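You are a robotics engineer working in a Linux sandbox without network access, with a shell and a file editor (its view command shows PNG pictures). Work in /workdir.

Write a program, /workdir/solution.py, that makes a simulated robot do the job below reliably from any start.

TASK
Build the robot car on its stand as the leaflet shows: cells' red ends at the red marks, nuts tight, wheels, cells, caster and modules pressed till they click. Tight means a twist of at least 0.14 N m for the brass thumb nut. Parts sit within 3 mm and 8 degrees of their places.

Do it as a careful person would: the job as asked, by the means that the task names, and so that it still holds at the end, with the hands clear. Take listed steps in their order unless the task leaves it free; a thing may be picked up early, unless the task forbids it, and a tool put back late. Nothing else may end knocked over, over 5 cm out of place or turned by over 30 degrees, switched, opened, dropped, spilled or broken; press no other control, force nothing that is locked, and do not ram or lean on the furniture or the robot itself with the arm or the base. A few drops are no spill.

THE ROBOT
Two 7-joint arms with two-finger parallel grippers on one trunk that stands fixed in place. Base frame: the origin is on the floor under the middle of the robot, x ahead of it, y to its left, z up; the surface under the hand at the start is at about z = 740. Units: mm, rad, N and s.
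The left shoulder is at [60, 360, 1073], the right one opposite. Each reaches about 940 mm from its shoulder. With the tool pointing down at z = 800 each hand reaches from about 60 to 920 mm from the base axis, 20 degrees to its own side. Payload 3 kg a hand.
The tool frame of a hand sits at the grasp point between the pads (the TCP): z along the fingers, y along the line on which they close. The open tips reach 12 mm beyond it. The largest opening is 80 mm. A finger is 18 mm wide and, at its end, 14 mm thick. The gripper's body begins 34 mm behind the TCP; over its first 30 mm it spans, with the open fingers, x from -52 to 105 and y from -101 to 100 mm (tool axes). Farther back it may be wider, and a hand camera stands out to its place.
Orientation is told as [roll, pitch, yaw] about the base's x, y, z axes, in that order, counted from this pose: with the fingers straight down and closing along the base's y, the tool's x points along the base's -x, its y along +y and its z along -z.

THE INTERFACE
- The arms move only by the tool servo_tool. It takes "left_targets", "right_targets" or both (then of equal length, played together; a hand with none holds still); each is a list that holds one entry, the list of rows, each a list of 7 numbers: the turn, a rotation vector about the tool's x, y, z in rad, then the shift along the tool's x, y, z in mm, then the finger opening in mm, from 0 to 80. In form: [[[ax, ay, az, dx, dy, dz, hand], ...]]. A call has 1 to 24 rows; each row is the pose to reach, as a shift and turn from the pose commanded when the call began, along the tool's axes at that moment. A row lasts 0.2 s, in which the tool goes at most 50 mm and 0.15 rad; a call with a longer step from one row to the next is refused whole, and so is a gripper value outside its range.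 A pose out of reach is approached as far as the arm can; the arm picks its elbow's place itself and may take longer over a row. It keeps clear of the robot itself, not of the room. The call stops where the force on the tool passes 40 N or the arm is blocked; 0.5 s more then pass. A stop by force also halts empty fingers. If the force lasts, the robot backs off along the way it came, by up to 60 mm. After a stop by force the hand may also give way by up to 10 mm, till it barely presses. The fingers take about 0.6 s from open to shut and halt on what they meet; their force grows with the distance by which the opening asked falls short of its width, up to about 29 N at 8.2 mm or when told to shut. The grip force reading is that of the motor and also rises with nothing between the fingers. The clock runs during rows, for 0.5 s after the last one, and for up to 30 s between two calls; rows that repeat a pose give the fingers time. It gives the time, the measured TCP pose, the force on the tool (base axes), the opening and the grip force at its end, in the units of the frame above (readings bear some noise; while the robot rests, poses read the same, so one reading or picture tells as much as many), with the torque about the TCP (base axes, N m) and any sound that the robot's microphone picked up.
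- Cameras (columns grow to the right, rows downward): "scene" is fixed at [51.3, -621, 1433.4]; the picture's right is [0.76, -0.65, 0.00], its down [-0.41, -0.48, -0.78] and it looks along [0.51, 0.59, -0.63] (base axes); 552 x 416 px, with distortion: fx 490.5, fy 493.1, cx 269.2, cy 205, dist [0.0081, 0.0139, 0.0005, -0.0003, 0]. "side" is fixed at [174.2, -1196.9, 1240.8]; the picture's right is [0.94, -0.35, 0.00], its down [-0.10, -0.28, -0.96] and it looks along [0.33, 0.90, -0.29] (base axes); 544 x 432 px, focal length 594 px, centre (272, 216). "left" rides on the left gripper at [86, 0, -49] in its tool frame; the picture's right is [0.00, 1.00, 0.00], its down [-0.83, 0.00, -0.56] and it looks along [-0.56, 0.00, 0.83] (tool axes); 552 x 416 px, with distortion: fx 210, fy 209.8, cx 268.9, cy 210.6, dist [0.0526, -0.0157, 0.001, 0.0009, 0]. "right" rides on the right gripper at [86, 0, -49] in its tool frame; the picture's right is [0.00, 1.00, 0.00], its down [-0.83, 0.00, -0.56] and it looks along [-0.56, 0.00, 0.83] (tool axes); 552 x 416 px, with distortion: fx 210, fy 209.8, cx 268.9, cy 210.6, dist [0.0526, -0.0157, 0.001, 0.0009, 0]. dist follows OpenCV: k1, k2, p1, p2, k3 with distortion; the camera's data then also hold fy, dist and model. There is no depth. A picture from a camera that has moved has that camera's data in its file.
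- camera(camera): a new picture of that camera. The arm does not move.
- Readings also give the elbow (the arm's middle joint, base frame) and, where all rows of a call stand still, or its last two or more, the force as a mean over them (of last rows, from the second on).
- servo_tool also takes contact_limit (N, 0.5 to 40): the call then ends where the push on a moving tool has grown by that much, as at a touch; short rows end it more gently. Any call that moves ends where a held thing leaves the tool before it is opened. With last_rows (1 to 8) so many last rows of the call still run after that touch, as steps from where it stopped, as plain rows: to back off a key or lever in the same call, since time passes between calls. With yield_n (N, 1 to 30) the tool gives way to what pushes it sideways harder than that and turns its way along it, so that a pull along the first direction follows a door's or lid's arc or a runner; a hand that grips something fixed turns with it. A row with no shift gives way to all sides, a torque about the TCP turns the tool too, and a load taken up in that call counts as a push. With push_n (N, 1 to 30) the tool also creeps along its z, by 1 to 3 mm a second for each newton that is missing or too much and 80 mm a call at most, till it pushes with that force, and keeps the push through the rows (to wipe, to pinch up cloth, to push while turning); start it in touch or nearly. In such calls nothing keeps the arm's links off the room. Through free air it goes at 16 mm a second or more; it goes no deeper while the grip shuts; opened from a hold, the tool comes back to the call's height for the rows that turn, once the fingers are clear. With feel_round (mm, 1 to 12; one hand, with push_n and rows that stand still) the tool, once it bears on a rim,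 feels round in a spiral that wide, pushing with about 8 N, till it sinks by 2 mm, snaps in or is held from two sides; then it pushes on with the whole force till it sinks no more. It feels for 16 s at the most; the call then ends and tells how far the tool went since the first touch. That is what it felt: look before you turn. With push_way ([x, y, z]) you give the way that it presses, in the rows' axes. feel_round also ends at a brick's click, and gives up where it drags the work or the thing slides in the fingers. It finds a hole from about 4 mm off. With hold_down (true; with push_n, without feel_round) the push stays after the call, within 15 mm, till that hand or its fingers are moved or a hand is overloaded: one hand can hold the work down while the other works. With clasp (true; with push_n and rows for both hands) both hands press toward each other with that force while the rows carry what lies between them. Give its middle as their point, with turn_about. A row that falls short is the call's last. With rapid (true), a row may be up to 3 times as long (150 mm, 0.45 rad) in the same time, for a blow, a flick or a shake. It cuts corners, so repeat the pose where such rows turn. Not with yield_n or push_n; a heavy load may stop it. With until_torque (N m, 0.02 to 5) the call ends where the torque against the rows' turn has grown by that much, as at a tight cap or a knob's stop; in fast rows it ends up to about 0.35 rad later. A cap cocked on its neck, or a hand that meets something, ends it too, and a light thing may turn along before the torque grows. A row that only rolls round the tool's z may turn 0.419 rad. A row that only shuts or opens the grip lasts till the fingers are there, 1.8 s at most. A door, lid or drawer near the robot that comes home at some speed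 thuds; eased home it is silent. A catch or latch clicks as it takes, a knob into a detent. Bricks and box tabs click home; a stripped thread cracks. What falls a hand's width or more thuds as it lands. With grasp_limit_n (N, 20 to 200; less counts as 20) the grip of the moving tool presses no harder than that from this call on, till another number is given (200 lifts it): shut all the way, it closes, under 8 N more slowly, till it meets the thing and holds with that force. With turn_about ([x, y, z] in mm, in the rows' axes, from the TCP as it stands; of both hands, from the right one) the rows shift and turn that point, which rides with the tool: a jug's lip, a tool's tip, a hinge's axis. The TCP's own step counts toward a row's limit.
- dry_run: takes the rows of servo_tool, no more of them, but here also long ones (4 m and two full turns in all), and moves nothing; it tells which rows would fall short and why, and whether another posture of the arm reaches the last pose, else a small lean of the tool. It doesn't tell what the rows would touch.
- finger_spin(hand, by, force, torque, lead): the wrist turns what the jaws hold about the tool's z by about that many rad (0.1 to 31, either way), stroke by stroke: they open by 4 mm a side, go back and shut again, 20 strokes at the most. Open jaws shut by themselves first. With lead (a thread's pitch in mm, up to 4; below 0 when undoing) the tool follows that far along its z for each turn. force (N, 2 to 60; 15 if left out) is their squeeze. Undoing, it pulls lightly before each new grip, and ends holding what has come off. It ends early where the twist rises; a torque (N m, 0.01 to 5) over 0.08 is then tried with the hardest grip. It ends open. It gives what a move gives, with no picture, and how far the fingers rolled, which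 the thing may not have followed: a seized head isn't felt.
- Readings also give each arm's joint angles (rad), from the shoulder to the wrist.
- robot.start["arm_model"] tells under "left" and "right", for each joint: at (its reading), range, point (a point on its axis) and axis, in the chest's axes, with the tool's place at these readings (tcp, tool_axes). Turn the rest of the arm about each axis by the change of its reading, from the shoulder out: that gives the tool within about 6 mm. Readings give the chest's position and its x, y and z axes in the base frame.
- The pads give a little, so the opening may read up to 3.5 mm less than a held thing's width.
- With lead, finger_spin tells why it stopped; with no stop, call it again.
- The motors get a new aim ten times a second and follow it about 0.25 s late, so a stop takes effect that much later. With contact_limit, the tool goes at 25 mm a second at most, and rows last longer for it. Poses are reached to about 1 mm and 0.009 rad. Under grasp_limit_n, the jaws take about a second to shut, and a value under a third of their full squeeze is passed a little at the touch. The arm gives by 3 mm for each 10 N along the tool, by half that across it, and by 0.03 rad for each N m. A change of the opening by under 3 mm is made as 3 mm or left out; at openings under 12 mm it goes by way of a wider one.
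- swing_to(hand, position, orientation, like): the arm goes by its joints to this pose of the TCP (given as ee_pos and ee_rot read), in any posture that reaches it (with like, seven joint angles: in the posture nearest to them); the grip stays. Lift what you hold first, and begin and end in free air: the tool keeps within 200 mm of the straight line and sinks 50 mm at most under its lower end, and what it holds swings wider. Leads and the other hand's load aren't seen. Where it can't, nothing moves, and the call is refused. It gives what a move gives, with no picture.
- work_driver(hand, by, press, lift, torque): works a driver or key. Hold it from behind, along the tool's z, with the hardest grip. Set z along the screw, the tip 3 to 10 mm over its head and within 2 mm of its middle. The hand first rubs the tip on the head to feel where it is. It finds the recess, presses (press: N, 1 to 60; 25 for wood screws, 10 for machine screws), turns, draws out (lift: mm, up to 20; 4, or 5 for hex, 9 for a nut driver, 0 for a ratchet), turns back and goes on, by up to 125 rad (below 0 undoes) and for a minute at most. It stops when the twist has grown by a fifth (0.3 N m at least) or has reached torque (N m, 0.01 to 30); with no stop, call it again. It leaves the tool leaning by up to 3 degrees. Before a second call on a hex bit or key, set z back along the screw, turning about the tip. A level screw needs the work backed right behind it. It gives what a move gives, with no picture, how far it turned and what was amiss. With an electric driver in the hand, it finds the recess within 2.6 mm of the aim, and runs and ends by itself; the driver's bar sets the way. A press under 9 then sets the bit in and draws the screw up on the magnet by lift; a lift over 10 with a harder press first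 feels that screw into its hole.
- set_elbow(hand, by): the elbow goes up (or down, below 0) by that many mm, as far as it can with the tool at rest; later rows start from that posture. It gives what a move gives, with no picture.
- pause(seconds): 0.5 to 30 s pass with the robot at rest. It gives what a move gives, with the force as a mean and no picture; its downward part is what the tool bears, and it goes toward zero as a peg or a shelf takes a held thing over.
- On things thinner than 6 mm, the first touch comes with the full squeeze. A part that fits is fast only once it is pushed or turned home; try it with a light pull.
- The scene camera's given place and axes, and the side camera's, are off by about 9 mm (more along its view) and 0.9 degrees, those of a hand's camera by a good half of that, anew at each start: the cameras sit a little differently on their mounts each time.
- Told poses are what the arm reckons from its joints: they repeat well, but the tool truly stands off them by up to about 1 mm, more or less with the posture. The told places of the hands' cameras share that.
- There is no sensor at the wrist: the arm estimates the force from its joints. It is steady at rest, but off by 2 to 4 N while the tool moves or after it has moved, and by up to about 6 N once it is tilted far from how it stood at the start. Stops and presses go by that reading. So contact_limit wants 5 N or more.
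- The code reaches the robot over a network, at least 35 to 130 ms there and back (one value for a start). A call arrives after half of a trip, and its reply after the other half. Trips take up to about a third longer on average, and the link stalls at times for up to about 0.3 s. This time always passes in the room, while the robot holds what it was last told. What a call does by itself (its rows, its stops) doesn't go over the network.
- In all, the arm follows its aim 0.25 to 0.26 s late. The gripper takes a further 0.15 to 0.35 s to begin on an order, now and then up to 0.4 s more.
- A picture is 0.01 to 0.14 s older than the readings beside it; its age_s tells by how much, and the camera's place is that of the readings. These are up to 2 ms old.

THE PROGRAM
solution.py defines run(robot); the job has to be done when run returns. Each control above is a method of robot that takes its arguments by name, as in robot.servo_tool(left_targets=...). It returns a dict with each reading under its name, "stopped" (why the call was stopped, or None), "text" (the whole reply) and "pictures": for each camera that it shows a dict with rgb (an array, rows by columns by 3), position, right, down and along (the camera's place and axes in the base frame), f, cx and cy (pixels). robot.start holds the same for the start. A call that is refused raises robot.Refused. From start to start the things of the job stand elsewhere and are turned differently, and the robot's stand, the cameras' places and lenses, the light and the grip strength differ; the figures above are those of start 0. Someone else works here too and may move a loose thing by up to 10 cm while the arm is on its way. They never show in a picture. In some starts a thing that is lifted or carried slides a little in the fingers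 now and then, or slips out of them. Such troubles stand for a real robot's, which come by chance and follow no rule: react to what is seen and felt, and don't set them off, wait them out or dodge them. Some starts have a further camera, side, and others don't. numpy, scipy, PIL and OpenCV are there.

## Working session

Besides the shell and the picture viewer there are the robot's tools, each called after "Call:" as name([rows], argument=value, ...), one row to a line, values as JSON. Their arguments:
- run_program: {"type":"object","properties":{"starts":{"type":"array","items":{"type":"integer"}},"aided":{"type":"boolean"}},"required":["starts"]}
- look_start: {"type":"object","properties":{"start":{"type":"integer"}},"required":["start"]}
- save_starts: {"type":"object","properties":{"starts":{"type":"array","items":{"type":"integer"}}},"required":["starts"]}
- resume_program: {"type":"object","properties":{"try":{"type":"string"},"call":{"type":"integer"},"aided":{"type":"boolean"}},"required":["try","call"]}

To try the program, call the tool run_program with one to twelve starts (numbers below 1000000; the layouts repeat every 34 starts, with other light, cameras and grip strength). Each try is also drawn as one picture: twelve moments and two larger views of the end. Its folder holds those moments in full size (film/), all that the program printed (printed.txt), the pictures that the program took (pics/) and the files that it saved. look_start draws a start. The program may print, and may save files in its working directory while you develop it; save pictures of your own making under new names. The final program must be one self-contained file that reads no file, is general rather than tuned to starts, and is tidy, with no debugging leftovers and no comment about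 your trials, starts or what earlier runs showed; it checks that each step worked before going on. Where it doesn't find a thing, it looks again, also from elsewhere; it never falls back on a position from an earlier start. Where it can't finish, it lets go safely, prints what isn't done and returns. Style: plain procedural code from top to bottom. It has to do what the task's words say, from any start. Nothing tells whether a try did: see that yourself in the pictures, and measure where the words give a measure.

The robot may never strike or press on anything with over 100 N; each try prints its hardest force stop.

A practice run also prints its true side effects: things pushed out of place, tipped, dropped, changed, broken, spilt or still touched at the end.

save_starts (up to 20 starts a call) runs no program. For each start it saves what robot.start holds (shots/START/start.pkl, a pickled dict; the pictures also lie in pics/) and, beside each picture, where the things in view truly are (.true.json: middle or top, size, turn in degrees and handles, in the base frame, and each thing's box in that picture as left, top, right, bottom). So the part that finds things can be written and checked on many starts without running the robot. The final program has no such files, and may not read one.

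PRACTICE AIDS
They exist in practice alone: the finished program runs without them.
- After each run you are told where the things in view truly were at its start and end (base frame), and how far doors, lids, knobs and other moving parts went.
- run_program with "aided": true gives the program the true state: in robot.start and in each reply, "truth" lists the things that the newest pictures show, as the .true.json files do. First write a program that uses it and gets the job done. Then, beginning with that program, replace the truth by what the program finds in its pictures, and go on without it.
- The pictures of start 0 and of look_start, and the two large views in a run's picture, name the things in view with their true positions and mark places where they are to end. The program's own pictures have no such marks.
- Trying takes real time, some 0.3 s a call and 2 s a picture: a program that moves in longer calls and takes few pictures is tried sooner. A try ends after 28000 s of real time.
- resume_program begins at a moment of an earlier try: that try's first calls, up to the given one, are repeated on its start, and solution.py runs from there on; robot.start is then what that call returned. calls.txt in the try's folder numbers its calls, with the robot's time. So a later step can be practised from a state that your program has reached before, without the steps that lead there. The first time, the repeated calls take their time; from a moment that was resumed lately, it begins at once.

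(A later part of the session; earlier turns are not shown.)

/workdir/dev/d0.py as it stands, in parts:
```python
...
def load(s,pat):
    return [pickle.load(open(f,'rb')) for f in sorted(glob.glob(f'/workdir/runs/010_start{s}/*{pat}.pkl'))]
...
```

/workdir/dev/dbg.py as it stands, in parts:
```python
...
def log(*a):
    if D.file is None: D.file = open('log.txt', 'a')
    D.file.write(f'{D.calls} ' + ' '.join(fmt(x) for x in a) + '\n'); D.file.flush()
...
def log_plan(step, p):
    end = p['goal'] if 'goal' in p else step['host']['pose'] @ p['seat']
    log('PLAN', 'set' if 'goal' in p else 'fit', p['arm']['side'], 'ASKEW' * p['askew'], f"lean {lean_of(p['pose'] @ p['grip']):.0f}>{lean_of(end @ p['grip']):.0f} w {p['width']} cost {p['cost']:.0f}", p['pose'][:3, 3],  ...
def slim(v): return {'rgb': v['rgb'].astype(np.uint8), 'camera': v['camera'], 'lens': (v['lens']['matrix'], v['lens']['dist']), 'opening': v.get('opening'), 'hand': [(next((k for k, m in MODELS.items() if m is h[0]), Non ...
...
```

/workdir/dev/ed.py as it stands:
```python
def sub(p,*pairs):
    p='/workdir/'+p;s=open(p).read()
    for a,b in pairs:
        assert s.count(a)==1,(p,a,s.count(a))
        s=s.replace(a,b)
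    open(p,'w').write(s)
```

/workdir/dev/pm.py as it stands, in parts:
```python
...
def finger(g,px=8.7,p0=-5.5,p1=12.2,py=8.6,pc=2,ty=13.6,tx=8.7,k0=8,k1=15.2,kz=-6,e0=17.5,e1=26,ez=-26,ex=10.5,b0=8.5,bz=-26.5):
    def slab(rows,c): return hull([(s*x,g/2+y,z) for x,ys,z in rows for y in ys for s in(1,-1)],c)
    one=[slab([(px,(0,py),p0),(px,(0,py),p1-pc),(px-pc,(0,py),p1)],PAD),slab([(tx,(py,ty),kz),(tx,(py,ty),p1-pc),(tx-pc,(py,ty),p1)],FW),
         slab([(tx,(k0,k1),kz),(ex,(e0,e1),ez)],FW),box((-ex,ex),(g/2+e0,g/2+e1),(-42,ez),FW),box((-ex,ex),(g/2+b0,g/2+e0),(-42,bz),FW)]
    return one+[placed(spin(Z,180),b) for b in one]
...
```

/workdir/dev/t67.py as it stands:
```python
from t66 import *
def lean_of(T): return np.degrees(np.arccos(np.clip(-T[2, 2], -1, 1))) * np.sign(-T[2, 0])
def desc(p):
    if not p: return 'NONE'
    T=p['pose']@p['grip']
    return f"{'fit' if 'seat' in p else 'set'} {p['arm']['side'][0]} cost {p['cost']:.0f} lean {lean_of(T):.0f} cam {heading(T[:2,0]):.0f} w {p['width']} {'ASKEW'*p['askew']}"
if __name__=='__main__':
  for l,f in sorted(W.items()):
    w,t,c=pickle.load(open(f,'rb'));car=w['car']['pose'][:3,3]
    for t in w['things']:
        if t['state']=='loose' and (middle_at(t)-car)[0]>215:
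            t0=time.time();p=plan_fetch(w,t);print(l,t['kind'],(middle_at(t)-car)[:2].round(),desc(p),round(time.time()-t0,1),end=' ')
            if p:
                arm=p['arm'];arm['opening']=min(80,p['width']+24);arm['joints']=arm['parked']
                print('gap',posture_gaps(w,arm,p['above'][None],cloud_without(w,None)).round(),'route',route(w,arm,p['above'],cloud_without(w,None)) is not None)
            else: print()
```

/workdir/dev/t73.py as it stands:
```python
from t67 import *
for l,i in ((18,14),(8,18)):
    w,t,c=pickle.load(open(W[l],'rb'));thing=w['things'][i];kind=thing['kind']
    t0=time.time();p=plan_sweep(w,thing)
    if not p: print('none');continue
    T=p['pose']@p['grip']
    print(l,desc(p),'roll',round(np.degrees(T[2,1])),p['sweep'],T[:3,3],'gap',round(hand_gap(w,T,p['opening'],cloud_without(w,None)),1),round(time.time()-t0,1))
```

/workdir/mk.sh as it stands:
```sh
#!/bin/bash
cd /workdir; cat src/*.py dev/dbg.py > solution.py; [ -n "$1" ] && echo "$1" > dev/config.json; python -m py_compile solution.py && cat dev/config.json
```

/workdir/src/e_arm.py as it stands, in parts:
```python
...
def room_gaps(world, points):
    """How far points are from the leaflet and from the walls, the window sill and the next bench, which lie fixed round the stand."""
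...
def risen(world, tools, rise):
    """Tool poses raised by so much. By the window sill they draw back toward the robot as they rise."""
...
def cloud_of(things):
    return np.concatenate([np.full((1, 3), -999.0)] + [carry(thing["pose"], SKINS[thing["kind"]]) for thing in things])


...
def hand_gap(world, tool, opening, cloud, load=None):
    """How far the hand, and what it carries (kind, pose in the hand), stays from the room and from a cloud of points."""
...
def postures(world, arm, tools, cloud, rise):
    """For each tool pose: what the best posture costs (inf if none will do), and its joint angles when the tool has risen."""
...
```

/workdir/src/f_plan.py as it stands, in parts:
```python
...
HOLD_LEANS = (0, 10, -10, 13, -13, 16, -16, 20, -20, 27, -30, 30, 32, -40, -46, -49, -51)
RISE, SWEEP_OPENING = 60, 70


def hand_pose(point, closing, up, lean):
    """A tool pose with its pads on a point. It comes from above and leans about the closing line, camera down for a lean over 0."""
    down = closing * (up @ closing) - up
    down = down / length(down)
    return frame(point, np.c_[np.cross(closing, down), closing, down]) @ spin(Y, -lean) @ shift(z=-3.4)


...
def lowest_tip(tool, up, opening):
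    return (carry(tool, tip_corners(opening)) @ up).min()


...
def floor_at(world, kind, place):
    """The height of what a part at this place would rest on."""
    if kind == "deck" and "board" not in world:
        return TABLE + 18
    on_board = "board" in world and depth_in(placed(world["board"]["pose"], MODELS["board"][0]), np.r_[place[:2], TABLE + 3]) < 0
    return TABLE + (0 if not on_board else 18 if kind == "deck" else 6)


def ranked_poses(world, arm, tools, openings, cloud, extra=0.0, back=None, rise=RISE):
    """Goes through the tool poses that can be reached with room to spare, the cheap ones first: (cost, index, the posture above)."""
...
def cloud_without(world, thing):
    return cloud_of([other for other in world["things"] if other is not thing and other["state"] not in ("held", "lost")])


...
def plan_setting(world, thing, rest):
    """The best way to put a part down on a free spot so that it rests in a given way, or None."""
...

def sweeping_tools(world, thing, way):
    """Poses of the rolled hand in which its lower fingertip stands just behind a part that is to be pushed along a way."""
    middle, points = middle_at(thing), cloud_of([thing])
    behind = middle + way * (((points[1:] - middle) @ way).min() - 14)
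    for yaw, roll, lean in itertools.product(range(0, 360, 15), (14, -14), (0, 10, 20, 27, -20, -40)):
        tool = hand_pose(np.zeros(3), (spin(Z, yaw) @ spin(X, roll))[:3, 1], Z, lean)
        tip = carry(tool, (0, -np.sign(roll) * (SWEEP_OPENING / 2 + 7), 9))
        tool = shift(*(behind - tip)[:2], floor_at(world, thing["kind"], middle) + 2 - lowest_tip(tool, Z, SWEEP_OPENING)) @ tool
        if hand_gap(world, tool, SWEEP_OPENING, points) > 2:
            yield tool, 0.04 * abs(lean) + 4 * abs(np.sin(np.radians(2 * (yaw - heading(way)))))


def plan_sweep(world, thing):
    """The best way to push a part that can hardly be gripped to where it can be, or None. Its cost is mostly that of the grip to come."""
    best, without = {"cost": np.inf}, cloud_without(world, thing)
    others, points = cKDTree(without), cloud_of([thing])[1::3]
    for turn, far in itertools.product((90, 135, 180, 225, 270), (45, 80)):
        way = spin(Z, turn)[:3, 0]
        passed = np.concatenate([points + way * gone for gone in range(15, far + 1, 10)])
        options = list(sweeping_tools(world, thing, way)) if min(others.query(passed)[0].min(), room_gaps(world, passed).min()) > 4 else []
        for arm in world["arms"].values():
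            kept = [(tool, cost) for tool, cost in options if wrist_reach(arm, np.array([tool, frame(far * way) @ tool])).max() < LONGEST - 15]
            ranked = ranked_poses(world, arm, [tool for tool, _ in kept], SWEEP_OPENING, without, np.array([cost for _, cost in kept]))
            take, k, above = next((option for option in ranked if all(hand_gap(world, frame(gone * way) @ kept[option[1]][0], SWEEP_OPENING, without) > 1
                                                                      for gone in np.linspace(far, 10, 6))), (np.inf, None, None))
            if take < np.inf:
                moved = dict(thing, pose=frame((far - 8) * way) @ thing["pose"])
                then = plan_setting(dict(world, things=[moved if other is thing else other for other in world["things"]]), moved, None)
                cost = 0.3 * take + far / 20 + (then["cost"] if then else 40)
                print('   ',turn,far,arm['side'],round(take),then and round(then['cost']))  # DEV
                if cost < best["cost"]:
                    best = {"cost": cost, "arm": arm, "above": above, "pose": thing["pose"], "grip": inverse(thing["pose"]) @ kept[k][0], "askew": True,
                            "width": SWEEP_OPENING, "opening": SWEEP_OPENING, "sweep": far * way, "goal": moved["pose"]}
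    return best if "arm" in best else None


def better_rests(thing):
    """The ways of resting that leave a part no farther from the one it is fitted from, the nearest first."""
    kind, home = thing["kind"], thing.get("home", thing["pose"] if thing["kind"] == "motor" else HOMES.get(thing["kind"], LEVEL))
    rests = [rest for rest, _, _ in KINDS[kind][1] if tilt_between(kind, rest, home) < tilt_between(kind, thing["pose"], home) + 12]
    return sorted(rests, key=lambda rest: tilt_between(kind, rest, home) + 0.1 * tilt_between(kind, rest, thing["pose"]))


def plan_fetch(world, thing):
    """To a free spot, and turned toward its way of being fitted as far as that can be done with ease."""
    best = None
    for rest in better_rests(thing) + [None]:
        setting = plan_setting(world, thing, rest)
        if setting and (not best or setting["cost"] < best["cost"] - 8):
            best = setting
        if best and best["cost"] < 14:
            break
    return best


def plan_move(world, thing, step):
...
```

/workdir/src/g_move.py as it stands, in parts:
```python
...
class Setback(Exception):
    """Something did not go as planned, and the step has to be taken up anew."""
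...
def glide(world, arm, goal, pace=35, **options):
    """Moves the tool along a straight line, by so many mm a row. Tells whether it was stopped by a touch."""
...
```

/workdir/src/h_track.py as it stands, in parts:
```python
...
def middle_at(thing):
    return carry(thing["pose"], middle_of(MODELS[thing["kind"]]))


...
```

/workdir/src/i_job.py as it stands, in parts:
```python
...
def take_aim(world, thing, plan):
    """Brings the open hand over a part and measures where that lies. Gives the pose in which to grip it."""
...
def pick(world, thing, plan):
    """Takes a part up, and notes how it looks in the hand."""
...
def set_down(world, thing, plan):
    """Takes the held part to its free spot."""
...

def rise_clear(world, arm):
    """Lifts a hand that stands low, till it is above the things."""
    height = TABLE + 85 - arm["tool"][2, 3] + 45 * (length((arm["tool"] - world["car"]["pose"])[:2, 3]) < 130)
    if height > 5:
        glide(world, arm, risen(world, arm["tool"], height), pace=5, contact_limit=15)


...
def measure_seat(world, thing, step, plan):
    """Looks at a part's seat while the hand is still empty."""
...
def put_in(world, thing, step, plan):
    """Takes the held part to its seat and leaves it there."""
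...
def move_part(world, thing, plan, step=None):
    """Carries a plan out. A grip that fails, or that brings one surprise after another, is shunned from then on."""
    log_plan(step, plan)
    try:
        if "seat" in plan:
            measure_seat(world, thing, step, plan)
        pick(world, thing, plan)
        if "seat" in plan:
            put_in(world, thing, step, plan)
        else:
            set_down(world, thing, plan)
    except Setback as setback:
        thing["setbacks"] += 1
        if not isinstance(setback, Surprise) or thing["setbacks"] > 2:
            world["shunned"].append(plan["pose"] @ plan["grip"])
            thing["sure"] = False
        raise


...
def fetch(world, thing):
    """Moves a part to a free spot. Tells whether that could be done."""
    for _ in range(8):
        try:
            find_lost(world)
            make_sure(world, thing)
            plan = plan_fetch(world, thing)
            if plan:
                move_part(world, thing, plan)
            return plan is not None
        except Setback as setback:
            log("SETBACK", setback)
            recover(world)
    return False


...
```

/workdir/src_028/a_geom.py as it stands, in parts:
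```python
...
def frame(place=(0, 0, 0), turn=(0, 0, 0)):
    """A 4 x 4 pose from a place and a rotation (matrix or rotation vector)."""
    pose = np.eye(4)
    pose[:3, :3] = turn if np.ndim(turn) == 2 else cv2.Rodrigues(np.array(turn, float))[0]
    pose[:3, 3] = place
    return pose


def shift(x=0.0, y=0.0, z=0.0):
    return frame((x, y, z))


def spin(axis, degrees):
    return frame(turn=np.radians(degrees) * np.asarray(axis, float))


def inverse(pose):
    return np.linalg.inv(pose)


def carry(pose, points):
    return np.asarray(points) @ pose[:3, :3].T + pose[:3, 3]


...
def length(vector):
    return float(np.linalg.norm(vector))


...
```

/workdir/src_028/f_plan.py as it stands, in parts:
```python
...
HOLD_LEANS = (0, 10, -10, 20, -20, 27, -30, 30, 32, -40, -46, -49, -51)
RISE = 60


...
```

```bash
cd /workdir/dev; export OMP_NUM_THREADS=1 OPENBLAS_NUM_THREADS=1
python - <<'E'
s=open('/workdir/src/f_plan.py').read()
a=s.index('def sweeping_tools(');b=s.index('def better_rests(')
s=s[:a]+'''def sweeping_tools(world, thing, way):
    """Poses of the open hand, rolled so that one fingertip stands low behind a part and can push it along a way with its back."""
    middle, points = middle_at(thing), cloud_of([thing])[1:]
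    behind = middle + way * ((points - middle) @ way).min()
    for yaw, roll, sign, lean in itertools.product((0, 15, -15), (24, 14), (1, -1), (0, 10, 15, 20, 27, -10, -20, -40)):
        line = spin(Z, yaw)[:3, :3] @ way * np.cos(np.radians(roll)) - Z * np.sin(np.radians(roll))
        tool = hand_pose(np.zeros(3), sign * line, Z, lean)
        tool = shift(*(behind - carry(tool, (0, sign * 54, 9)))[:2], floor_at(world, thing["kind"], middle) + 2.5 - lowest_tip(tool, Z, 80)) @ tool
        starts = (frame(-back * way) @ tool for back in (7, 10, 14))
        yield from itertools.islice((start for start in starts if hand_gap(world, start, 80, points) > 2.5), 1)


def sweep_options(world, thing, sweep):
    """For each arm that can push a part aside by a given shift: (cost, the tool's pose at the start, posture above, arm)."""
    cloud, points, shares = cloud_without(world, thing), cloud_of([thing])[1::3], np.linspace(1, 0.2, 7)
    passed = np.concatenate([points + share * sweep for share in shares])
    if min(cKDTree(cloud).query(passed)[0].min(), room_gaps(world, passed).min()) < 4:
        return
    tools = list(sweeping_tools(world, thing, sweep / length(sweep)))
    for arm in world["arms"].values():
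        for cost, k, above in ranked_poses(world, arm, tools, 80, cloud):
            path = [frame(share * sweep) @ tools[k] for share in shares]
            if all(hand_gap(world, tool, 80, cloud) > 1.5 for tool in path) and postures(world, arm, path[0][None], cloud, RISE)[0][0] < np.inf:
                yield cost, tools[k], above, arm
                break


def plan_sweep(world, thing):
    """The best way to push a part that can hardly be gripped to where it can be, or None. Its cost is mostly that of the grip to come."""
    plans = []
    for turn, far in itertools.product((90, 135, 180, 225, 270), (50, 75)):
        sweep = far * spin(Z, turn)[:3, 0]
        for cost, tool, above, arm in sorted(sweep_options(world, thing, sweep), key=lambda option: option[0])[:1]:
            moved = dict(thing, pose=frame(sweep * (1 - 7 / far)) @ thing["pose"])
            then = plan_setting(dict(world, things=[moved if other is thing else other for other in world["things"]]), moved, None)
            plans.append({"cost": 0.2 * cost + far / 25 + (then["cost"] if then else 40), "arm": arm, "above": above, "pose": thing["pose"],
                          "grip": inverse(thing["pose"]) @ tool, "width": 80, "opening": 80, "askew": True, "sweep": sweep, "goal": moved["pose"]})
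            print('   ',turn,far,arm['side'],round(cost),desc(then))  # DEV
    return min(plans, key=lambda plan: plan["cost"], default=None)


'''+s[b:]
s=s.replace('RISE, SWEEP_OPENING = 60, 70\n','RISE = 60\n')
open('/workdir/src/f_plan.py','w').write(s)
E
sed -i 's/^for l,i in/import d0; d0.desc=desc\nfor l,i in/' t73.py; python t73.py
```

```text
    270 50 right 6 set r cost 15 lean 10 cam 179 w 20.9 ASKEW
18 set r cost 18 lean 28 cam -171 w 80 ASKEW roll 23 [ -0. -50.   0.] [805.73  60.79 777.02] gap 4.3 3.3
    270 50 right 8 set r cost 7 lean 16 cam -172 w 19 
    270 75 right 8 set r cost 4 lean 20 cam -172 w 19 
8 set r cost 9 lean 31 cam -173 w 80 ASKEW roll 23 [ -0. -75.   0.] [824.96  48.24 777.27] gap 3.4 4.2
```

```bash
cd /workdir/dev; export OMP_NUM_THREADS=1 OPENBLAS_NUM_THREADS=1
python - <<'E'
from ed import sub
sub('src/f_plan.py',
('''            print('   ',turn,far,arm['side'],round(cost),desc(then))  # DEV
''',''),
('''    """To a free spot, and turned toward its way of being fitted as far as that can be done with ease."""''',
'''    """To a free spot, and turned toward its way of being fitted as far as that can be done with ease; or else pushed aside first."""'''),
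('''        if best and best["cost"] < 14:
            break
    return best
''','''        if best and best["cost"] < 14:
            break
    sweep = None if best and best["cost"] < 20 else plan_sweep(world, thing)
    return sweep if sweep and (not best or sweep["cost"] < best["cost"]) else best
'''))
sub('src/i_job.py',
('''def rise_clear(''','''def sweep_aside(world, thing, plan):
    """Pushes a part along the table with the back of one finger."""
    arm, sweep = plan["arm"], plan["sweep"]
    start = take_aim(world, thing, plan)
    glide(world, arm, start, pace=2, contact_limit=7)
    if (arm["tool"] - start)[2, 3] > 3:
        raise Setback("the finger met something")
    glide(world, arm, frame(sweep) @ arm["tool"], pace=3, contact_limit=7)
    share = (arm["tool"] - start)[:3, 3] @ sweep / (sweep @ sweep)
    log("swept", share, (arm["tool"] - start)[:3, 3], arm["force"])
    thing.update(pose=frame(share * (plan["goal"] - plan["pose"])[:3, 3]) @ thing["pose"], sure=False)
    end = frame((share - 0.06) * sweep) @ start
    glide(world, arm, shift(z=20) @ end, pace=8)
    glide(world, arm, risen(world, end, RISE))
    if share < 0.5:
        raise Setback("it would not slide")


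def rise_clear('''),
('''        if "seat" in plan:
            measure_seat(world, thing, step, plan)
        pick(world, thing, plan)
        if "seat" in plan:
            put_in(world, thing, step, plan)
        else:
            set_down(world, thing, plan)
''','''        if "sweep" in plan:
            sweep_aside(world, thing, plan)
        elif "seat" in plan:
            measure_seat(world, thing, step, plan)
            pick(world, thing, plan)
            put_in(world, thing, step, plan)
        else:
            pick(world, thing, plan)
            set_down(world, thing, plan)
'''),
('''            if plan:
                move_part(world, thing, plan)
            return plan is not None
''','''            if plan is None:
                return False
            move_part(world, thing, plan)
            if "sweep" not in plan:
                return True
'''))
sub('dev/dbg.py',("""log('PLAN', 'set' if 'goal' in p""","""log('PLAN', 'sweep' if 'sweep' in p else 'set' if 'goal' in p"""))
E
cd ..; ./mk.sh '{"until":"caster","resume":[],"skip":[],"drop":[],"final_look":0,"real":6000}'
```

```text
{"until":"caster","resume":[],"skip":[],"drop":[],"final_look":0,"real":6000}
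```

Call:
run_program(starts=[76,52,42,86])

```text
start 76: the program ran to its end; ended at 106 s after 59 calls; force stops 0; side effects: none; picture: runs/029_start76/film.png
truly, at the start (base frame, mm): gear motor middle [657.0, 399.0, 751.0], turned 6.0 degrees; gear motor middle [561.0, -60.0, 751.0], turned 4.0 degrees; upper deck middle [628.0, 185.0, 762.0], turned -86.0 degrees; lithium cell middle [626.0, 370.0, 749.0], turned 86.0 degrees; lithium cell middle [578.0, 265.0, 755.0], turned -86.0 degrees; ball caster middle [645.0, 269.0, 760.0], turned 74.0 degrees; car wheel middle [683.0, 488.0, 750.0], turned -60.0 degrees; car wheel middle [725.0, -167.0, 750.0], turned -32.0 degrees; brass thumb nut middle [725.0, -233.0, 747.0], turned 179.0 degrees; brass thumb nut middle [818.0, -135.0, 747.0], turned -126.0 degrees; car controller middle [617.0, -436.0, 747.0], turned 52.0 degrees; steering servo middle [825.0, -349.0, 747.0], turned -178.0 degrees; headlamp middle [640.0, -257.0, 746.0], turned 129.0 degrees; headlamp middle [499.0, -336.0, 746.0], turned 113.0 degrees; car buzzer middle [840.0, -13.0, 747.0], turned -80.0 degrees; radio module middle [921.0, -342.0, 744.0], turned 58.0 degrees
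truly, at the end (base frame, mm): gear motor middle [657.0, 399.0, 751.0], turned 6.0 degrees; gear motor middle [561.0, -60.0, 751.0], turned 4.0 degrees; upper deck middle [628.0, 185.0, 762.0], turned -86.0 degrees; lithium cell middle [626.0, 370.0, 749.0], turned 86.0 degrees; lithium cell middle [578.0, 265.0, 755.0], turned -86.0 degrees; ball caster middle [645.0, 269.0, 760.0], turned 74.0 degrees; car wheel middle [683.0, 488.0, 750.0], turned -60.0 degrees; car wheel middle [725.0, -167.0, 750.0], turned -32.0 degrees; brass thumb nut middle [725.0, -233.0, 747.0], turned 179.0 degrees; brass thumb nut middle [818.0, -135.0, 747.0], turned -126.0 degrees; car controller middle [617.0, -436.0, 747.0], turned 52.0 degrees; steering servo middle [825.0, -349.0, 747.0], turned -178.0 degrees; headlamp middle [640.0, -257.0, 746.0], turned 129.0 degrees; headlamp middle [499.0, -336.0, 746.0], turned 113.0 degrees; car buzzer middle [415.0, -4.0, 747.0], turned -160.0 degrees; radio module middle [921.0, -342.0, 744.0], turned 58.0 degrees

start 52: the program ran to its end; ended at 127 s after 65 calls; force stops 0; side effects: none; picture: runs/029_start52/film.png
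truly, at the start (base frame, mm): gear motor middle [538.0, 352.0, 751.0], turned -25.0 degrees; gear motor middle [535.0, -82.0, 751.0], turned 15.0 degrees; upper deck middle [750.0, 176.0, 762.0], turned -97.0 degrees; lithium cell middle [760.0, 416.0, 749.0], turned -101.0 degrees; lithium cell middle [715.0, 265.0, 755.0], turned -97.0 degrees; ball caster middle [785.0, 271.0, 760.0], turned -128.0 degrees; car wheel middle [745.0, 458.0, 750.0], turned -102.0 degrees; car wheel middle [818.0, -205.0, 750.0], turned -103.0 degrees; brass thumb nut middle [737.0, -241.0, 747.0], turned -117.0 degrees; brass thumb nut middle [680.0, -209.0, 747.0], turned 42.0 degrees; car controller middle [464.0, -178.0, 747.0], turned 32.0 degrees; steering servo middle [479.0, -393.0, 747.0], turned -77.0 degrees; headlamp middle [701.0, -125.0, 746.0], turned 103.0 degrees; headlamp middle [819.0, -1.0, 746.0], turned 135.0 degrees; car buzzer middle [592.0, -132.0, 747.0], turned 4.0 degrees; radio module middle [908.0, -406.0, 744.0], turned -90.0 degrees
truly, at the end (base frame, mm): gear motor middle [538.0, 352.0, 751.0], turned -25.0 degrees; gear motor middle [535.0, -82.0, 751.0], turned 15.0 degrees; upper deck middle [750.0, 176.0, 762.0], turned -97.0 degrees; lithium cell middle [760.0, 416.0, 749.0], turned -101.0 degrees; lithium cell middle [715.0, 265.0, 755.0], turned -97.0 degrees; ball caster middle [785.0, 271.0, 760.0], turned -128.0 degrees; car wheel middle [745.0, 458.0, 750.0], turned -102.0 degrees; car wheel middle [818.0, -205.0, 750.0], turned -103.0 degrees; brass thumb nut middle [737.0, -241.0, 747.0], turned -117.0 degrees; brass thumb nut middle [680.0, -209.0, 747.0], turned 42.0 degrees; car controller middle [464.0, -178.0, 747.0],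 turned 32.0 degrees; steering servo middle [479.0, -393.0, 747.0], turned -77.0 degrees; headlamp middle [701.0, -125.0, 746.0], turned 103.0 degrees; headlamp middle [466.0, 43.0, 746.0], turned -98.0 degrees; car buzzer middle [592.0, -132.0, 747.0], turned 4.0 degrees; radio module middle [908.0, -406.0, 744.0], turned -90.0 degrees

start 42: the program ran to its end; ended at 143 s after 83 calls; force stops 0; side effects: none; picture: runs/029_start42/film.png
truly, at the start (base frame, mm): gear motor middle [657.0, 400.0, 751.0], turned 7.0 degrees; gear motor middle [561.0, -60.0, 751.0], turned 4.0 degrees; upper deck middle [628.0, 185.0, 762.0], turned -86.0 degrees; lithium cell middle [626.0, 370.0, 749.0], turned 86.0 degrees; lithium cell middle [578.0, 265.0, 755.0], turned -86.0 degrees; ball caster middle [645.0, 269.0, 760.0], turned 74.0 degrees; car wheel middle [683.0, 488.0, 750.0], turned -60.0 degrees; car wheel middle [725.0, -166.0, 750.0], turned -32.0 degrees; brass thumb nut middle [725.0, -232.0, 747.0], turned 179.0 degrees; brass thumb nut middle [818.0, -134.0, 747.0], turned -126.0 degrees; car controller middle [617.0, -435.0, 747.0], turned 52.0 degrees; steering servo middle [825.0, -349.0, 747.0], turned -178.0 degrees; headlamp middle [640.0, -257.0, 746.0], turned 129.0 degrees; headlamp middle [500.0, -335.0, 746.0], turned 113.0 degrees; car buzzer middle [840.0, -13.0, 747.0], turned -80.0 degrees; radio module middle [921.0, -342.0, 744.0], turned 58.0 degrees
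truly, at the end (base frame, mm): gear motor middle [657.0, 400.0, 751.0], turned 7.0 degrees; gear motor middle [561.0, -60.0, 751.0], turned 4.0 degrees; upper deck middle [628.0, 185.0, 762.0], turned -86.0 degrees; lithium cell middle [626.0, 370.0, 749.0], turned 86.0 degrees; lithium cell middle [578.0, 265.0, 755.0], turned -86.0 degrees; ball caster middle [645.0, 269.0, 760.0], turned 74.0 degrees; car wheel middle [683.0, 488.0, 750.0], turned -60.0 degrees; car wheel middle [725.0, -166.0, 750.0], turned -32.0 degrees; brass thumb nut middle [725.0, -232.0, 747.0], turned 179.0 degrees; brass thumb nut middle [818.0, -134.0, 747.0], turned -126.0 degrees; car controller middle [617.0, -435.0, 747.0], turned 52.0 degrees; steering servo middle [825.0, -349.0, 747.0], turned -178.0 degrees; headlamp middle [640.0, -257.0, 746.0], turned 129.0 degrees; headlamp middle [500.0, -335.0, 746.0], turned 113.0 degrees; car buzzer middle [402.0, -45.0, 747.0], turned 121.0 degrees; radio module middle [921.0, -342.0, 744.0], turned 58.0 degrees

start 86: the program ran to its end; ended at 162 s after 85 calls; force stops 0; side effects: none; picture: runs/029_start86/film.png
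truly, at the start (base frame, mm): gear motor middle [538.0, 352.0, 751.0], turned -25.0 degrees; gear motor middle [535.0, -82.0, 751.0], turned 15.0 degrees; upper deck middle [750.0, 176.0, 762.0], turned -97.0 degrees; lithium cell middle [760.0, 416.0, 749.0], turned -101.0 degrees; lithium cell middle [715.0, 265.0, 755.0], turned -97.0 degrees; ball caster middle [785.0, 271.0, 760.0], turned -128.0 degrees; car wheel middle [745.0, 458.0, 750.0], turned -102.0 degrees; car wheel middle [818.0, -205.0, 750.0], turned -103.0 degrees; brass thumb nut middle [737.0, -241.0, 747.0], turned -117.0 degrees; brass thumb nut middle [680.0, -209.0, 747.0], turned 42.0 degrees; car controller middle [464.0, -178.0, 747.0], turned 32.0 degrees; steering servo middle [479.0, -393.0, 747.0], turned -77.0 degrees; headlamp middle [701.0, -125.0, 746.0], turned 103.0 degrees; headlamp middle [819.0, -1.0, 746.0], turned 135.0 degrees; car buzzer middle [592.0, -132.0, 747.0], turned 4.0 degrees; radio module middle [908.0, -406.0, 744.0], turned -90.0 degrees
truly, at the end (base frame, mm): gear motor middle [538.0, 352.0, 751.0], turned -25.0 degrees; gear motor middle [535.0, -82.0, 751.0], turned 15.0 degrees; upper deck middle [750.0, 176.0, 762.0], turned -97.0 degrees; lithium cell middle [760.0, 416.0, 749.0], turned -101.0 degrees; lithium cell middle [715.0, 265.0, 755.0], turned -97.0 degrees; ball caster middle [785.0, 271.0, 760.0], turned -128.0 degrees; car wheel middle [745.0, 458.0, 750.0], turned -102.0 degrees; car wheel middle [818.0, -205.0, 750.0], turned -103.0 degrees; brass thumb nut middle [737.0, -241.0, 747.0], turned -117.0 degrees; brass thumb nut middle [680.0, -209.0, 747.0], turned 42.0 degrees; car controller middle [464.0, -178.0, 747.0],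 turned 32.0 degrees; steering servo middle [479.0, -393.0, 747.0], turned -77.0 degrees; headlamp middle [701.0, -125.0, 746.0], turned 103.0 degrees; headlamp middle [459.0, 44.0, 746.0], turned -7.0 degrees; car buzzer middle [592.0, -132.0, 747.0], turned 4.0 degrees; radio module middle [908.0, -406.0, 744.0], turned -90.0 degrees
```

```bash
cd /workdir; for s in 76 52 42 86; do echo "-- $s"; grep -v "find\|show\|there\|hover\|stock" runs/029_start$s/log.txt | cut -c1-130; done
```

```text
-- 76
31 === prepare t=38 cpu=28 real=125
31 PLAN set right ASKEW lean 22>22 w 19 cost 32 (838.5 -3.0 746.9) (416.8 -9.4 746.9)
41 found [0.1 -0.4 0.8 | -0.2 -0.6 -0.0]
46 down [-0.2 0.1 0.4 | -0.2 -0.1 0.0] (0.0 1.9 0.5)
47 shut 17.90 19 [-1.9 0.3 -2.6 | -0.0 0.2 0.1] (0.9 0.2 3.9)
49 first 0.02 [0.3 -0.1 0.1 | 0.0 -0.1 -0.0]
55 set (0.7 0.1 3.1) (0.2 -1.0 1.0)
59 laid [417.4 -9.3 750.0 | 11.4 -121.6 -121.6]
59 rests [416.2 -13.6 746.9 | 10.0 -122.4 -122.4] loose True
59 === caster t=106 cpu=40 real=249
59 END t=106 cpu=40 real=249
-- 52
31 === prepare t=38 cpu=21 real=112
37 closely (3.2 -9.9 -0.4 0.0 0.1 0.0 -0.2 -9.9)
37 PLAN set left ASKEW lean 15>15 w 17.3 cost 28 (815.8 -10.8 745.4) (468.4 51.8 745.9)
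46 found [0.2 -0.5 0.2 | -0.3 0.6 -0.0]
51 down [-0.1 0.4 -0.3 | 0.3 -0.2 0.3] (-0.5 1.9 -1.0)
52 shut 16.30 17.30 [-0.3 0.4 -0.7 | 0.5 0.3 0.2] (-2.7 0.8 0.7)
54 first 0.22 [0.3 0.1 2.1 | 0.0 7.6 -0.1]
61 set (-0.4 0.0 0.1) (0.4 1.7 -0.5)
65 laid [468.0 51.8 745.9 | -55.8 -87.0 87.0]
65 rests [476.4 46.2 745.9 | -69.4 -69.1 69.1] loose False
65 === caster t=127 cpu=39 real=270
65 END t=127 cpu=39 real=270
-- 42
31 === prepare t=36 cpu=32 real=129
31 PLAN sweep right ASKEW lean 31>31 w 80 cost 8 (837.2 -2.9 746.9) (837.2 -70.9 746.9)
40 found [2.4 -0.6 0.9 | -0.0 2.9 -0.0]
45 swept 1.00 (0.7 -74.8 0.2) (-0.7 3.3 -0.5)
55 PLAN set right  lean 20>20 w 19 cost 7 (855.1 -62.9 746.9) (404.8 -53.2 746.9)
63 found [0.4 -0.7 -0.1 | -0.0 1.0 -0.1]
68 down [-0.3 0.3 -0.1 | 0.0 -0.2 0.2] (1.3 1.1 1.6)
69 shut 18.10 19 [-0.3 0.2 -0.1 | 0.0 -0.2 0.2] (0.9 0.7 2.4)
71 first 0.40 [-0.1 -0.2 -0.7 | -0.1 -0.3 0.1]
77 load 0.43 px 1.18 [0.4 0.0 -0.2 | -0.2 -6.0 0.1] tight [-0.0 -0.3 -0.4 | -0.3 -1.2 0.3]
79 set (0.3 -0.2 0.1) (-0.1 1.8 -0.5)
83 laid [405.1 -53.4 746.9 | 29.8 -110.2 -110.2]
83 rests [406.1 -52.7 746.9 | 29.8 -110.2 -110.2] loose True
83 === caster t=143 cpu=50 real=324
83 END t=143 cpu=50 real=324
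-- 86
31 === prepare t=37 cpu=20 real=108
37 closely (2.6 -9.8 0.0 0.0 0.0 0.0 0.0 -9.3)
37 PLAN sweep right ASKEW lean 28>28 w 80 cost 13 (815.5 -10.9 745.4) (815.5 -78.9 745.4)
47 found [0.2 -0.5 0.5 | -0.1 1.4 0.1]
52 swept 1.00 (0.1 -74.7 0.3) (-0.3 0.7 0.2)
60 closely (4.0 -9.5 0.1 0.0 -1.5 0.0 0.1 -9.6)
60 PLAN set right ASKEW lean 16>16 w 20.9 cost 16 (835.2 -59.7 745.7) (456.6 55.2 746.1)
67 found [-0.0 -0.5 -0.0 | 0.6 0.3 0.4]
72 down [-0.0 0.5 -0.1 | -0.0 -0.3 0.0] (-2.9 -0.4 1.2)
73 shut 22.90 20.90 [0.0 0.5 -0.0 | -0.0 -0.3 0.0] (-2.8 -0.4 1.3)
75 first 0.05 [0.1 0.2 -0.1 | -0.0 -2.9 0.0]
81 set (0.1 -0.5 0.8) (-0.5 0.3 0.4)
85 laid [456.7 54.8 746.0 | -4.3 125.3 -125.3]
85 rests [457.7 54.5 746.0 | -3.0 -125.9 125.9] loose True
85 === caster t=162 cpu=46 real=341
85 END t=162 cpu=46 real=341
```

```bash
cd /workdir/dev; export OMP_NUM_THREADS=1 OPENBLAS_NUM_THREADS=1
cat > t76.py <<'E'
from t67 import *
for r,i in (('029_start76',18),('029_start42',18),('028_start76',18),('029_start52',14),('029_start86',14),('026_start52',14)):
    w,t,c=pickle.load(open(f'/workdir/runs/{r}/world_0031.pk','rb'));thing=min(w['things'],key=lambda t:length(middle_at(t)-(830,-5,746)));kind=thing['kind']
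    t0=time.time();p=plan_sweep(w,thing)
    if not p: print(r,kind,'none');continue
    T=p['pose']@p['grip']
    print(r,kind,desc(p),'roll',round(np.degrees(T[2,1])),p['sweep'],T[:3,3],'gap',round(hand_gap(w,T,p['opening'],cloud_without(w,None)),1),round(time.time()-t0,1))
E
python t76.py; python - <<'E'
from ed import sub
sub('src/f_plan.py',('itertools.product((0, 15, -15), (24, 14), (1, -1), (0, 10, 15, 20, 27, -10, -20, -40))','itertools.product((0, 10, -10, 20, -20), (22, 27), (1, -1), (0, 10, 15, 18, 21, 24, 28, -15, -40))'))
E
python t76.py
```

```text
029_start76 buzzer none
029_start42 buzzer set r cost 8 lean 31 cam -173 w 80 ASKEW roll 23 [ -0. -75.   0.] [823.57  48.54 777.27] gap 3.2 3.9
028_start76 buzzer set r cost 9 lean 31 cam -173 w 80 ASKEW roll 23 [ -0. -75.   0.] [824.96  48.24 777.27] gap 3.4 3.7
029_start52 lamp set r cost 14 lean 28 cam -171 w 80 ASKEW roll 23 [ -0. -75.   0.] [805.92  60.47 777.02] gap 4.4 4.7
029_start86 lamp set r cost 13 lean 28 cam -171 w 80 ASKEW roll 23 [ -0. -75.   0.] [804.94  60.   777.02] gap 4.5 4.7
026_start52 lamp set r cost 18 lean 28 cam -171 w 80 ASKEW roll 23 [ -0. -50.   0.] [805.73  60.79 777.02] gap 4.3 3.0
029_start76 buzzer set r cost 9 lean 34 cam -180 w 80 ASKEW roll 26 [ -0. -75.   0.] [829.43  48.35 779.55] gap 3.6 4.6
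029_start42 buzzer set r cost 8 lean 34 cam -180 w 80 ASKEW roll 26 [ -0. -75.   0.] [827.55  48.08 779.55] gap 3.4 4.4
028_start76 buzzer set r cost 8 lean 34 cam -180 w 80 ASKEW roll 26 [ -0. -75.   0.] [828.95  47.78 779.55] gap 3.4 4.5
029_start52 lamp set l cost 13 lean 31 cam 177 w 80 ASKEW roll -26 [ 0. 75.  0.] [810.06 -63.61 779.26] gap 3.3 9.4
029_start86 lamp set l cost 13 lean 31 cam 177 w 80 ASKEW roll -26 [ 0. 75.  0.] [809.08 -64.06 779.26] gap 3.2 8.6
026_start52 lamp set r cost 13 lean 31 cam -167 w 80 ASKEW roll 26 [ -0. -75.   0.] [802.54  57.86 779.26] gap 4.9 9.1
```

```bash
cd /workdir; cat src/c_render.py
```

```text
# ---------------------------------------------------------------- drawing models into pictures

SUBPIXELS = np.array([(-0.375, -0.125), (0.125, -0.375), (0.375, 0.125), (-0.125, 0.375)])
LENSES = {}


def lens_of(picture):
    """The lens matrix, its distortion and the rays through four spots of each pixel."""
    matrix = np.array([[picture["f"], 0, picture["cx"]], [0, picture.get("fy", picture["f"]), picture["cy"]], [0, 0, 1.0]])
    dist = np.array(picture.get("dist", np.zeros(5)), float)
    key = matrix.tobytes() + dist.tobytes()
    if key not in LENSES:
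        rows, columns = picture["rgb"].shape[:2]
        spots = np.mgrid[:rows, :columns][::-1].transpose(1, 2, 0)[None] + SUBPIXELS[:, None, None]
        flat = cv2.undistortPoints(spots.reshape(-1, 1, 2), matrix, dist).reshape(4, rows, columns, 2)
        rays = np.stack([flat[..., 0], flat[..., 1], np.ones(flat.shape[:3])]).astype(np.float32)
        LENSES[key] = {"matrix": matrix, "dist": dist, "rays": rays, "size": np.array([columns, rows])}
    return LENSES[key]


def project(lens, points):
    """Pixels of points given in the camera's axes."""
    points = np.atleast_2d(points)
    flat = np.clip(points[:, :2] / np.maximum(points[:, 2:], 1.0), -1.6, 1.6)
    square = np.minimum((flat ** 2).sum(1, keepdims=True), 2.6)
    k1, k2, p1, p2 = lens["dist"][:4]
    bent = flat * (1 + k1 * square + k2 * square ** 2 + 2 * flat @ [[p2], [p1]]) + square * [p2, p1]
    return bent * lens["matrix"].diagonal()[:2] + lens["matrix"][:2, 2]


def window_of(lens, points, margin):
    """The part of the picture that holds these points: left, top, right, bottom."""
    pixels = project(lens, points)
    low = np.clip(pixels.min(0) - margin, 0, lens["size"])
    high = np.clip(pixels.max(0) + margin + 1, 0, lens["size"])
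    return np.r_[low, high].astype(int)


def crop(image, window):
    return image[window[1]:window[3], window[0]:window[2]]


def corners_of(model):
    return np.concatenate([body["corners"] for body in model])


def middle_of(model):
    corners = corners_of(model)
    return (corners.min(0) + corners.max(0)) / 2


def draw(lens, items, window, spots=4):
    """Ray-casts items (model, pose in the camera's axes). Gives each spot's face and nearness, and the faces."""
    rays = lens["rays"][:, :spots, window[1]:window[3], window[0]:window[2]]
    near = np.zeros(rays.shape[1:], np.float32)
    label = np.zeros(rays.shape[1:], np.int32)
    owners, colours = [-1], [(1, 1, 1)]
    for index, (model, pose) in enumerate(items):
        outline = window_of(lens, carry(pose, corners_of(model)), 10)
        for body in model if (outline[:2] < window[2:]).all() and (outline[2:] > window[:2]).all() else ():
            faces = len(owners) + body["faces"]
            owners += [index] * (body["faces"][-1] + 1)
            colours += [body["colour"]] * (body["faces"][-1] + 1)
            corners = carry(pose, body["corners"])
            bounds = window_of(lens, corners, 2 + 0.01 * (window[2] - window[0])) - np.tile(window[:2], 2)
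            x0, y0, x1, y1 = np.clip(bounds, 0, np.tile(window[2:] - window[:2], 2))
            if x1 <= x0 or y1 <= y0 or corners[:, 2].max() < 5:
                continue
            turned = body["normals"] @ pose[:3, :3].T
            reach = body["reach"] + turned @ pose[:3, 3] + 1e-6
            front = reach < 0
            if not front.any():
                continue
            slopes = (turned / reach[:, None]).astype(np.float32)
            part = rays[:, :, y0:y1, x0:x1].reshape(3, -1)
            entries = slopes[front] @ part
            entry = entries.min(0)
            hit = np.flatnonzero(entry > np.maximum((slopes[~front] @ part).max(0), near[:, y0:y1, x0:x1].ravel()))
            where = np.unravel_index(hit, (spots, y1 - y0, x1 - x0))
            near[:, y0:y1, x0:x1][where] = entry[hit]
            label[:, y0:y1, x0:x1][where] = faces[front][entries[:, hit].argmin(0)]
    return {"label": label, "near": near, "owners": np.array(owners), "colours": np.array(colours, np.float32), "rays": rays}


def ramp(values, start, end):
    return np.clip((values - start) / (end - start), 0, 1)


def blur(image, sigma):
    return cv2.GaussianBlur(image, (0, 0), sigma, borderType=cv2.BORDER_REPLICATE)


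def paint(seen, drawing, sigma):
    """The drawing with each face in the colours that the picture has there."""
    label = drawing["label"]
    count = len(drawing["owners"])
    top, bottom = label.max(0).astype(np.float32), label.min(0).astype(np.float32)
    kernel = np.ones((3, 3), np.uint8)
    weight = np.where(cv2.dilate(top, kernel) == cv2.erode(bottom, kernel), 1, np.where(top == bottom, 0.15, 0.02))
    weighted = np.dstack([seen * weight[..., None], weight]).astype(np.float32)
    sums = np.stack([np.bincount(label.ravel(), np.tile(weighted[..., k].ravel(), len(label)), count) for k in range(4)], 1)
    sums /= len(label)
    kinds = np.unique(np.c_[drawing["owners"], drawing["colours"]], axis=0, return_inverse=True)[1].ravel()
    pooled = np.stack([np.bincount(kinds, sums[:, k]) for k in range(4)], 1)[kinds]
    pooled += 0.5 * np.c_[drawing["colours"] * np.median(seen, (0, 1)), np.ones(count)]
    means = (sums[:, :3] + 1.5 * pooled[:, :3] / pooled[:, 3:]) / (sums[:, 3:] + 1.5)
    painted = np.zeros_like(seen)
    shares = np.bincount(label.ravel(), minlength=count)
    large = shares > 60 * len(label)
    for plane in label:
        painted += np.where(large[:, None], 0, means).astype(np.float32)[plane] / len(label)
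    for face in np.flatnonzero(large):
        cover = (label == face).mean(0, dtype=np.float32)
        x, y, w, h = cv2.boundingRect((cover > 0).astype(np.uint8))
        cover = cover[y:y + h, x:x + w, None]
        span = 2 * int(1.3 * sigma) + 1
        local = cv2.blur(cv2.blur(weighted[y:y + h, x:x + w] * cover, (span, span)), (span, span))
        painted[y:y + h, x:x + w] += cover * (local[..., :3] + 0.01 * means[face]) / (local[..., 3:] + 0.01)
    return painted


def slopes_of(image):
    return [cv2.Sobel(image, -1, dx, 1 - dx, scale=0.125) for dx in (1, 0)]


def edge_terms(view, items, sigma, ground):
    """Compares the first item with the picture along its edges; the other items may hide it.

    Edges near the ground count little, for they run in shadow.
    Gives the normal equations of a small move in the camera's axes and of the model's growth along its own,
    and the sums of agreeing and of all edges.
    """
    lens = view["lens"]
    window = window_of(lens, carry(items[0][1], corners_of(items[0][0])), 6 + 4 * sigma)
    if min(window[2:] - window[:2]) < 8:
        return np.zeros((9, 9)), np.zeros(9), 0.0, 0.0
    seen = crop(view["rgb"], window)
    drawing = draw(lens, items, window, 4 if sigma < 1.5 else 1)
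    painted = blur(paint(seen, drawing, 3 + 2 * sigma), 0.75)
    seen_band, model_band = (blur(image, sigma) - blur(image, 2 * sigma + 1) for image in (seen, painted))
    slopes, seen_slopes = slopes_of(model_band), slopes_of(seen_band)
    model_power, seen_power, common = (blur((a[0] * b[0] + a[1] * b[1]) @ np.ones(3, np.float32), 1.5 + sigma)
                                       for a, b in ((slopes, slopes), (seen_slopes, seen_slopes), (slopes, seen_slopes)))
    floor = (1.6 / sigma) ** 2
    agreement = common / np.sqrt((model_power + 0.1 * floor) * (seen_power + 0.1 * floor))
    weight = np.clip(0.4 + 0.6 * agreement, 0.15, 1) ** 2 / (0.5 * (model_power + seen_power) + floor)

    kernel = np.ones((2 * int(1.5 + sigma) + 1,) * 2, np.uint8)
    faces, near = drawing["label"][0], drawing["near"][0]
    own = cv2.dilate(np.where(drawing["owners"][faces] == 0, near, 0), kernel)
    edges = cv2.morphologyEx(faces.astype(np.float32), cv2.MORPH_GRADIENT, kernel) > 0
    at = np.nonzero(edges & crop(view["open"], window) & (own > 0) & (own >= cv2.dilate(near, kernel)))
    x, y, w = drawing["rays"][0, 0][at], drawing["rays"][1, 0][at], own[at]
    flow_x = lens["matrix"][0, 0] * np.stack([w, 0 * w, -x * w, -x * y, 1 + x * x, -y], 1)
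    flow_y = lens["matrix"][1, 1] * np.stack([0 * w, w, -y * w, -1 - y * y, x * y, x], 1)
    rows = -(slopes[0][at][:, :, None] * flow_x[:, None] + slopes[1][at][:, :, None] * flow_y[:, None])
    model, pose = items[0]
    points = np.stack([x / w, y / w, 1 / w], 1)
    outward = (carry(inverse(pose), points) - middle_of(model)) * 2 / np.ptp(corners_of(model), axis=0)
    rows = np.concatenate([rows, rows[..., :3] @ pose[:3, :3] * outward[:, None]], 2)
    lit = 0.1 + 0.9 * ramp(carry(view["camera"], points)[:, 2] - ground, 1, 3)
    scaled = (rows * (weight[at] * lit)[:, None, None]).reshape(-1, 9)
    shown = lit * model_power[at] / (model_power[at] + floor)
    return (scaled.T @ rows.reshape(-1, 9), scaled.T @ (seen_band - model_band)[at].ravel(),
            float((shown * agreement[at]).sum()), float(shown.sum()))


def items_in(view, model, pose, others):
    to_camera = inverse(view["camera"])
    return [(m, to_camera @ p) for m, p in [(model, pose), *others]] + view["hand"]


def fit(model, pose, views, slack, sigmas, others=(), axes=np.eye(3), prior=None, ground=-np.inf):
    """Moves a model till its edges lie on the pictures'. Gives its pose and how well they agree (0 to 1).

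    slack tells how far it is likely to be off the prior pose: along the axes in mm, then about them in degrees.
    """
    prior = pose if prior is None else prior
    middle = middle_of(model)
    firmness = 1 / np.r_[slack[:3], np.radians(slack[3:]), [0.25] * 3] ** 2
    for sigma in sigmas:
        pivot = frame(carry(pose, middle), axes)
        off = np.r_[(pivot[:3, 3] - carry(prior, middle)) @ axes, turn_of(pose @ inverse(prior)) @ axes, 0, 0, 0]
        matrix, vector, agreeing, shown = np.diag(firmness), -firmness * off, 0.0, 0.0
        for view in views:
            terms = edge_terms(view, items_in(view, model, pose, others), sigma, ground)
            change = block_diag(adjoint(inverse(view["camera"]) @ pivot), np.eye(3))
            matrix += 0.1 * change.T @ terms[0] @ change
            vector += 0.13 * change.T @ terms[1]
            agreeing, shown = agreeing + terms[2], shown + terms[3]
        step = np.linalg.solve(matrix, vector)
        pose = pivot @ frame(step[:3], step[3:6]) @ inverse(pivot) @ pose
    return pose, agreeing / (shown + 10)
```

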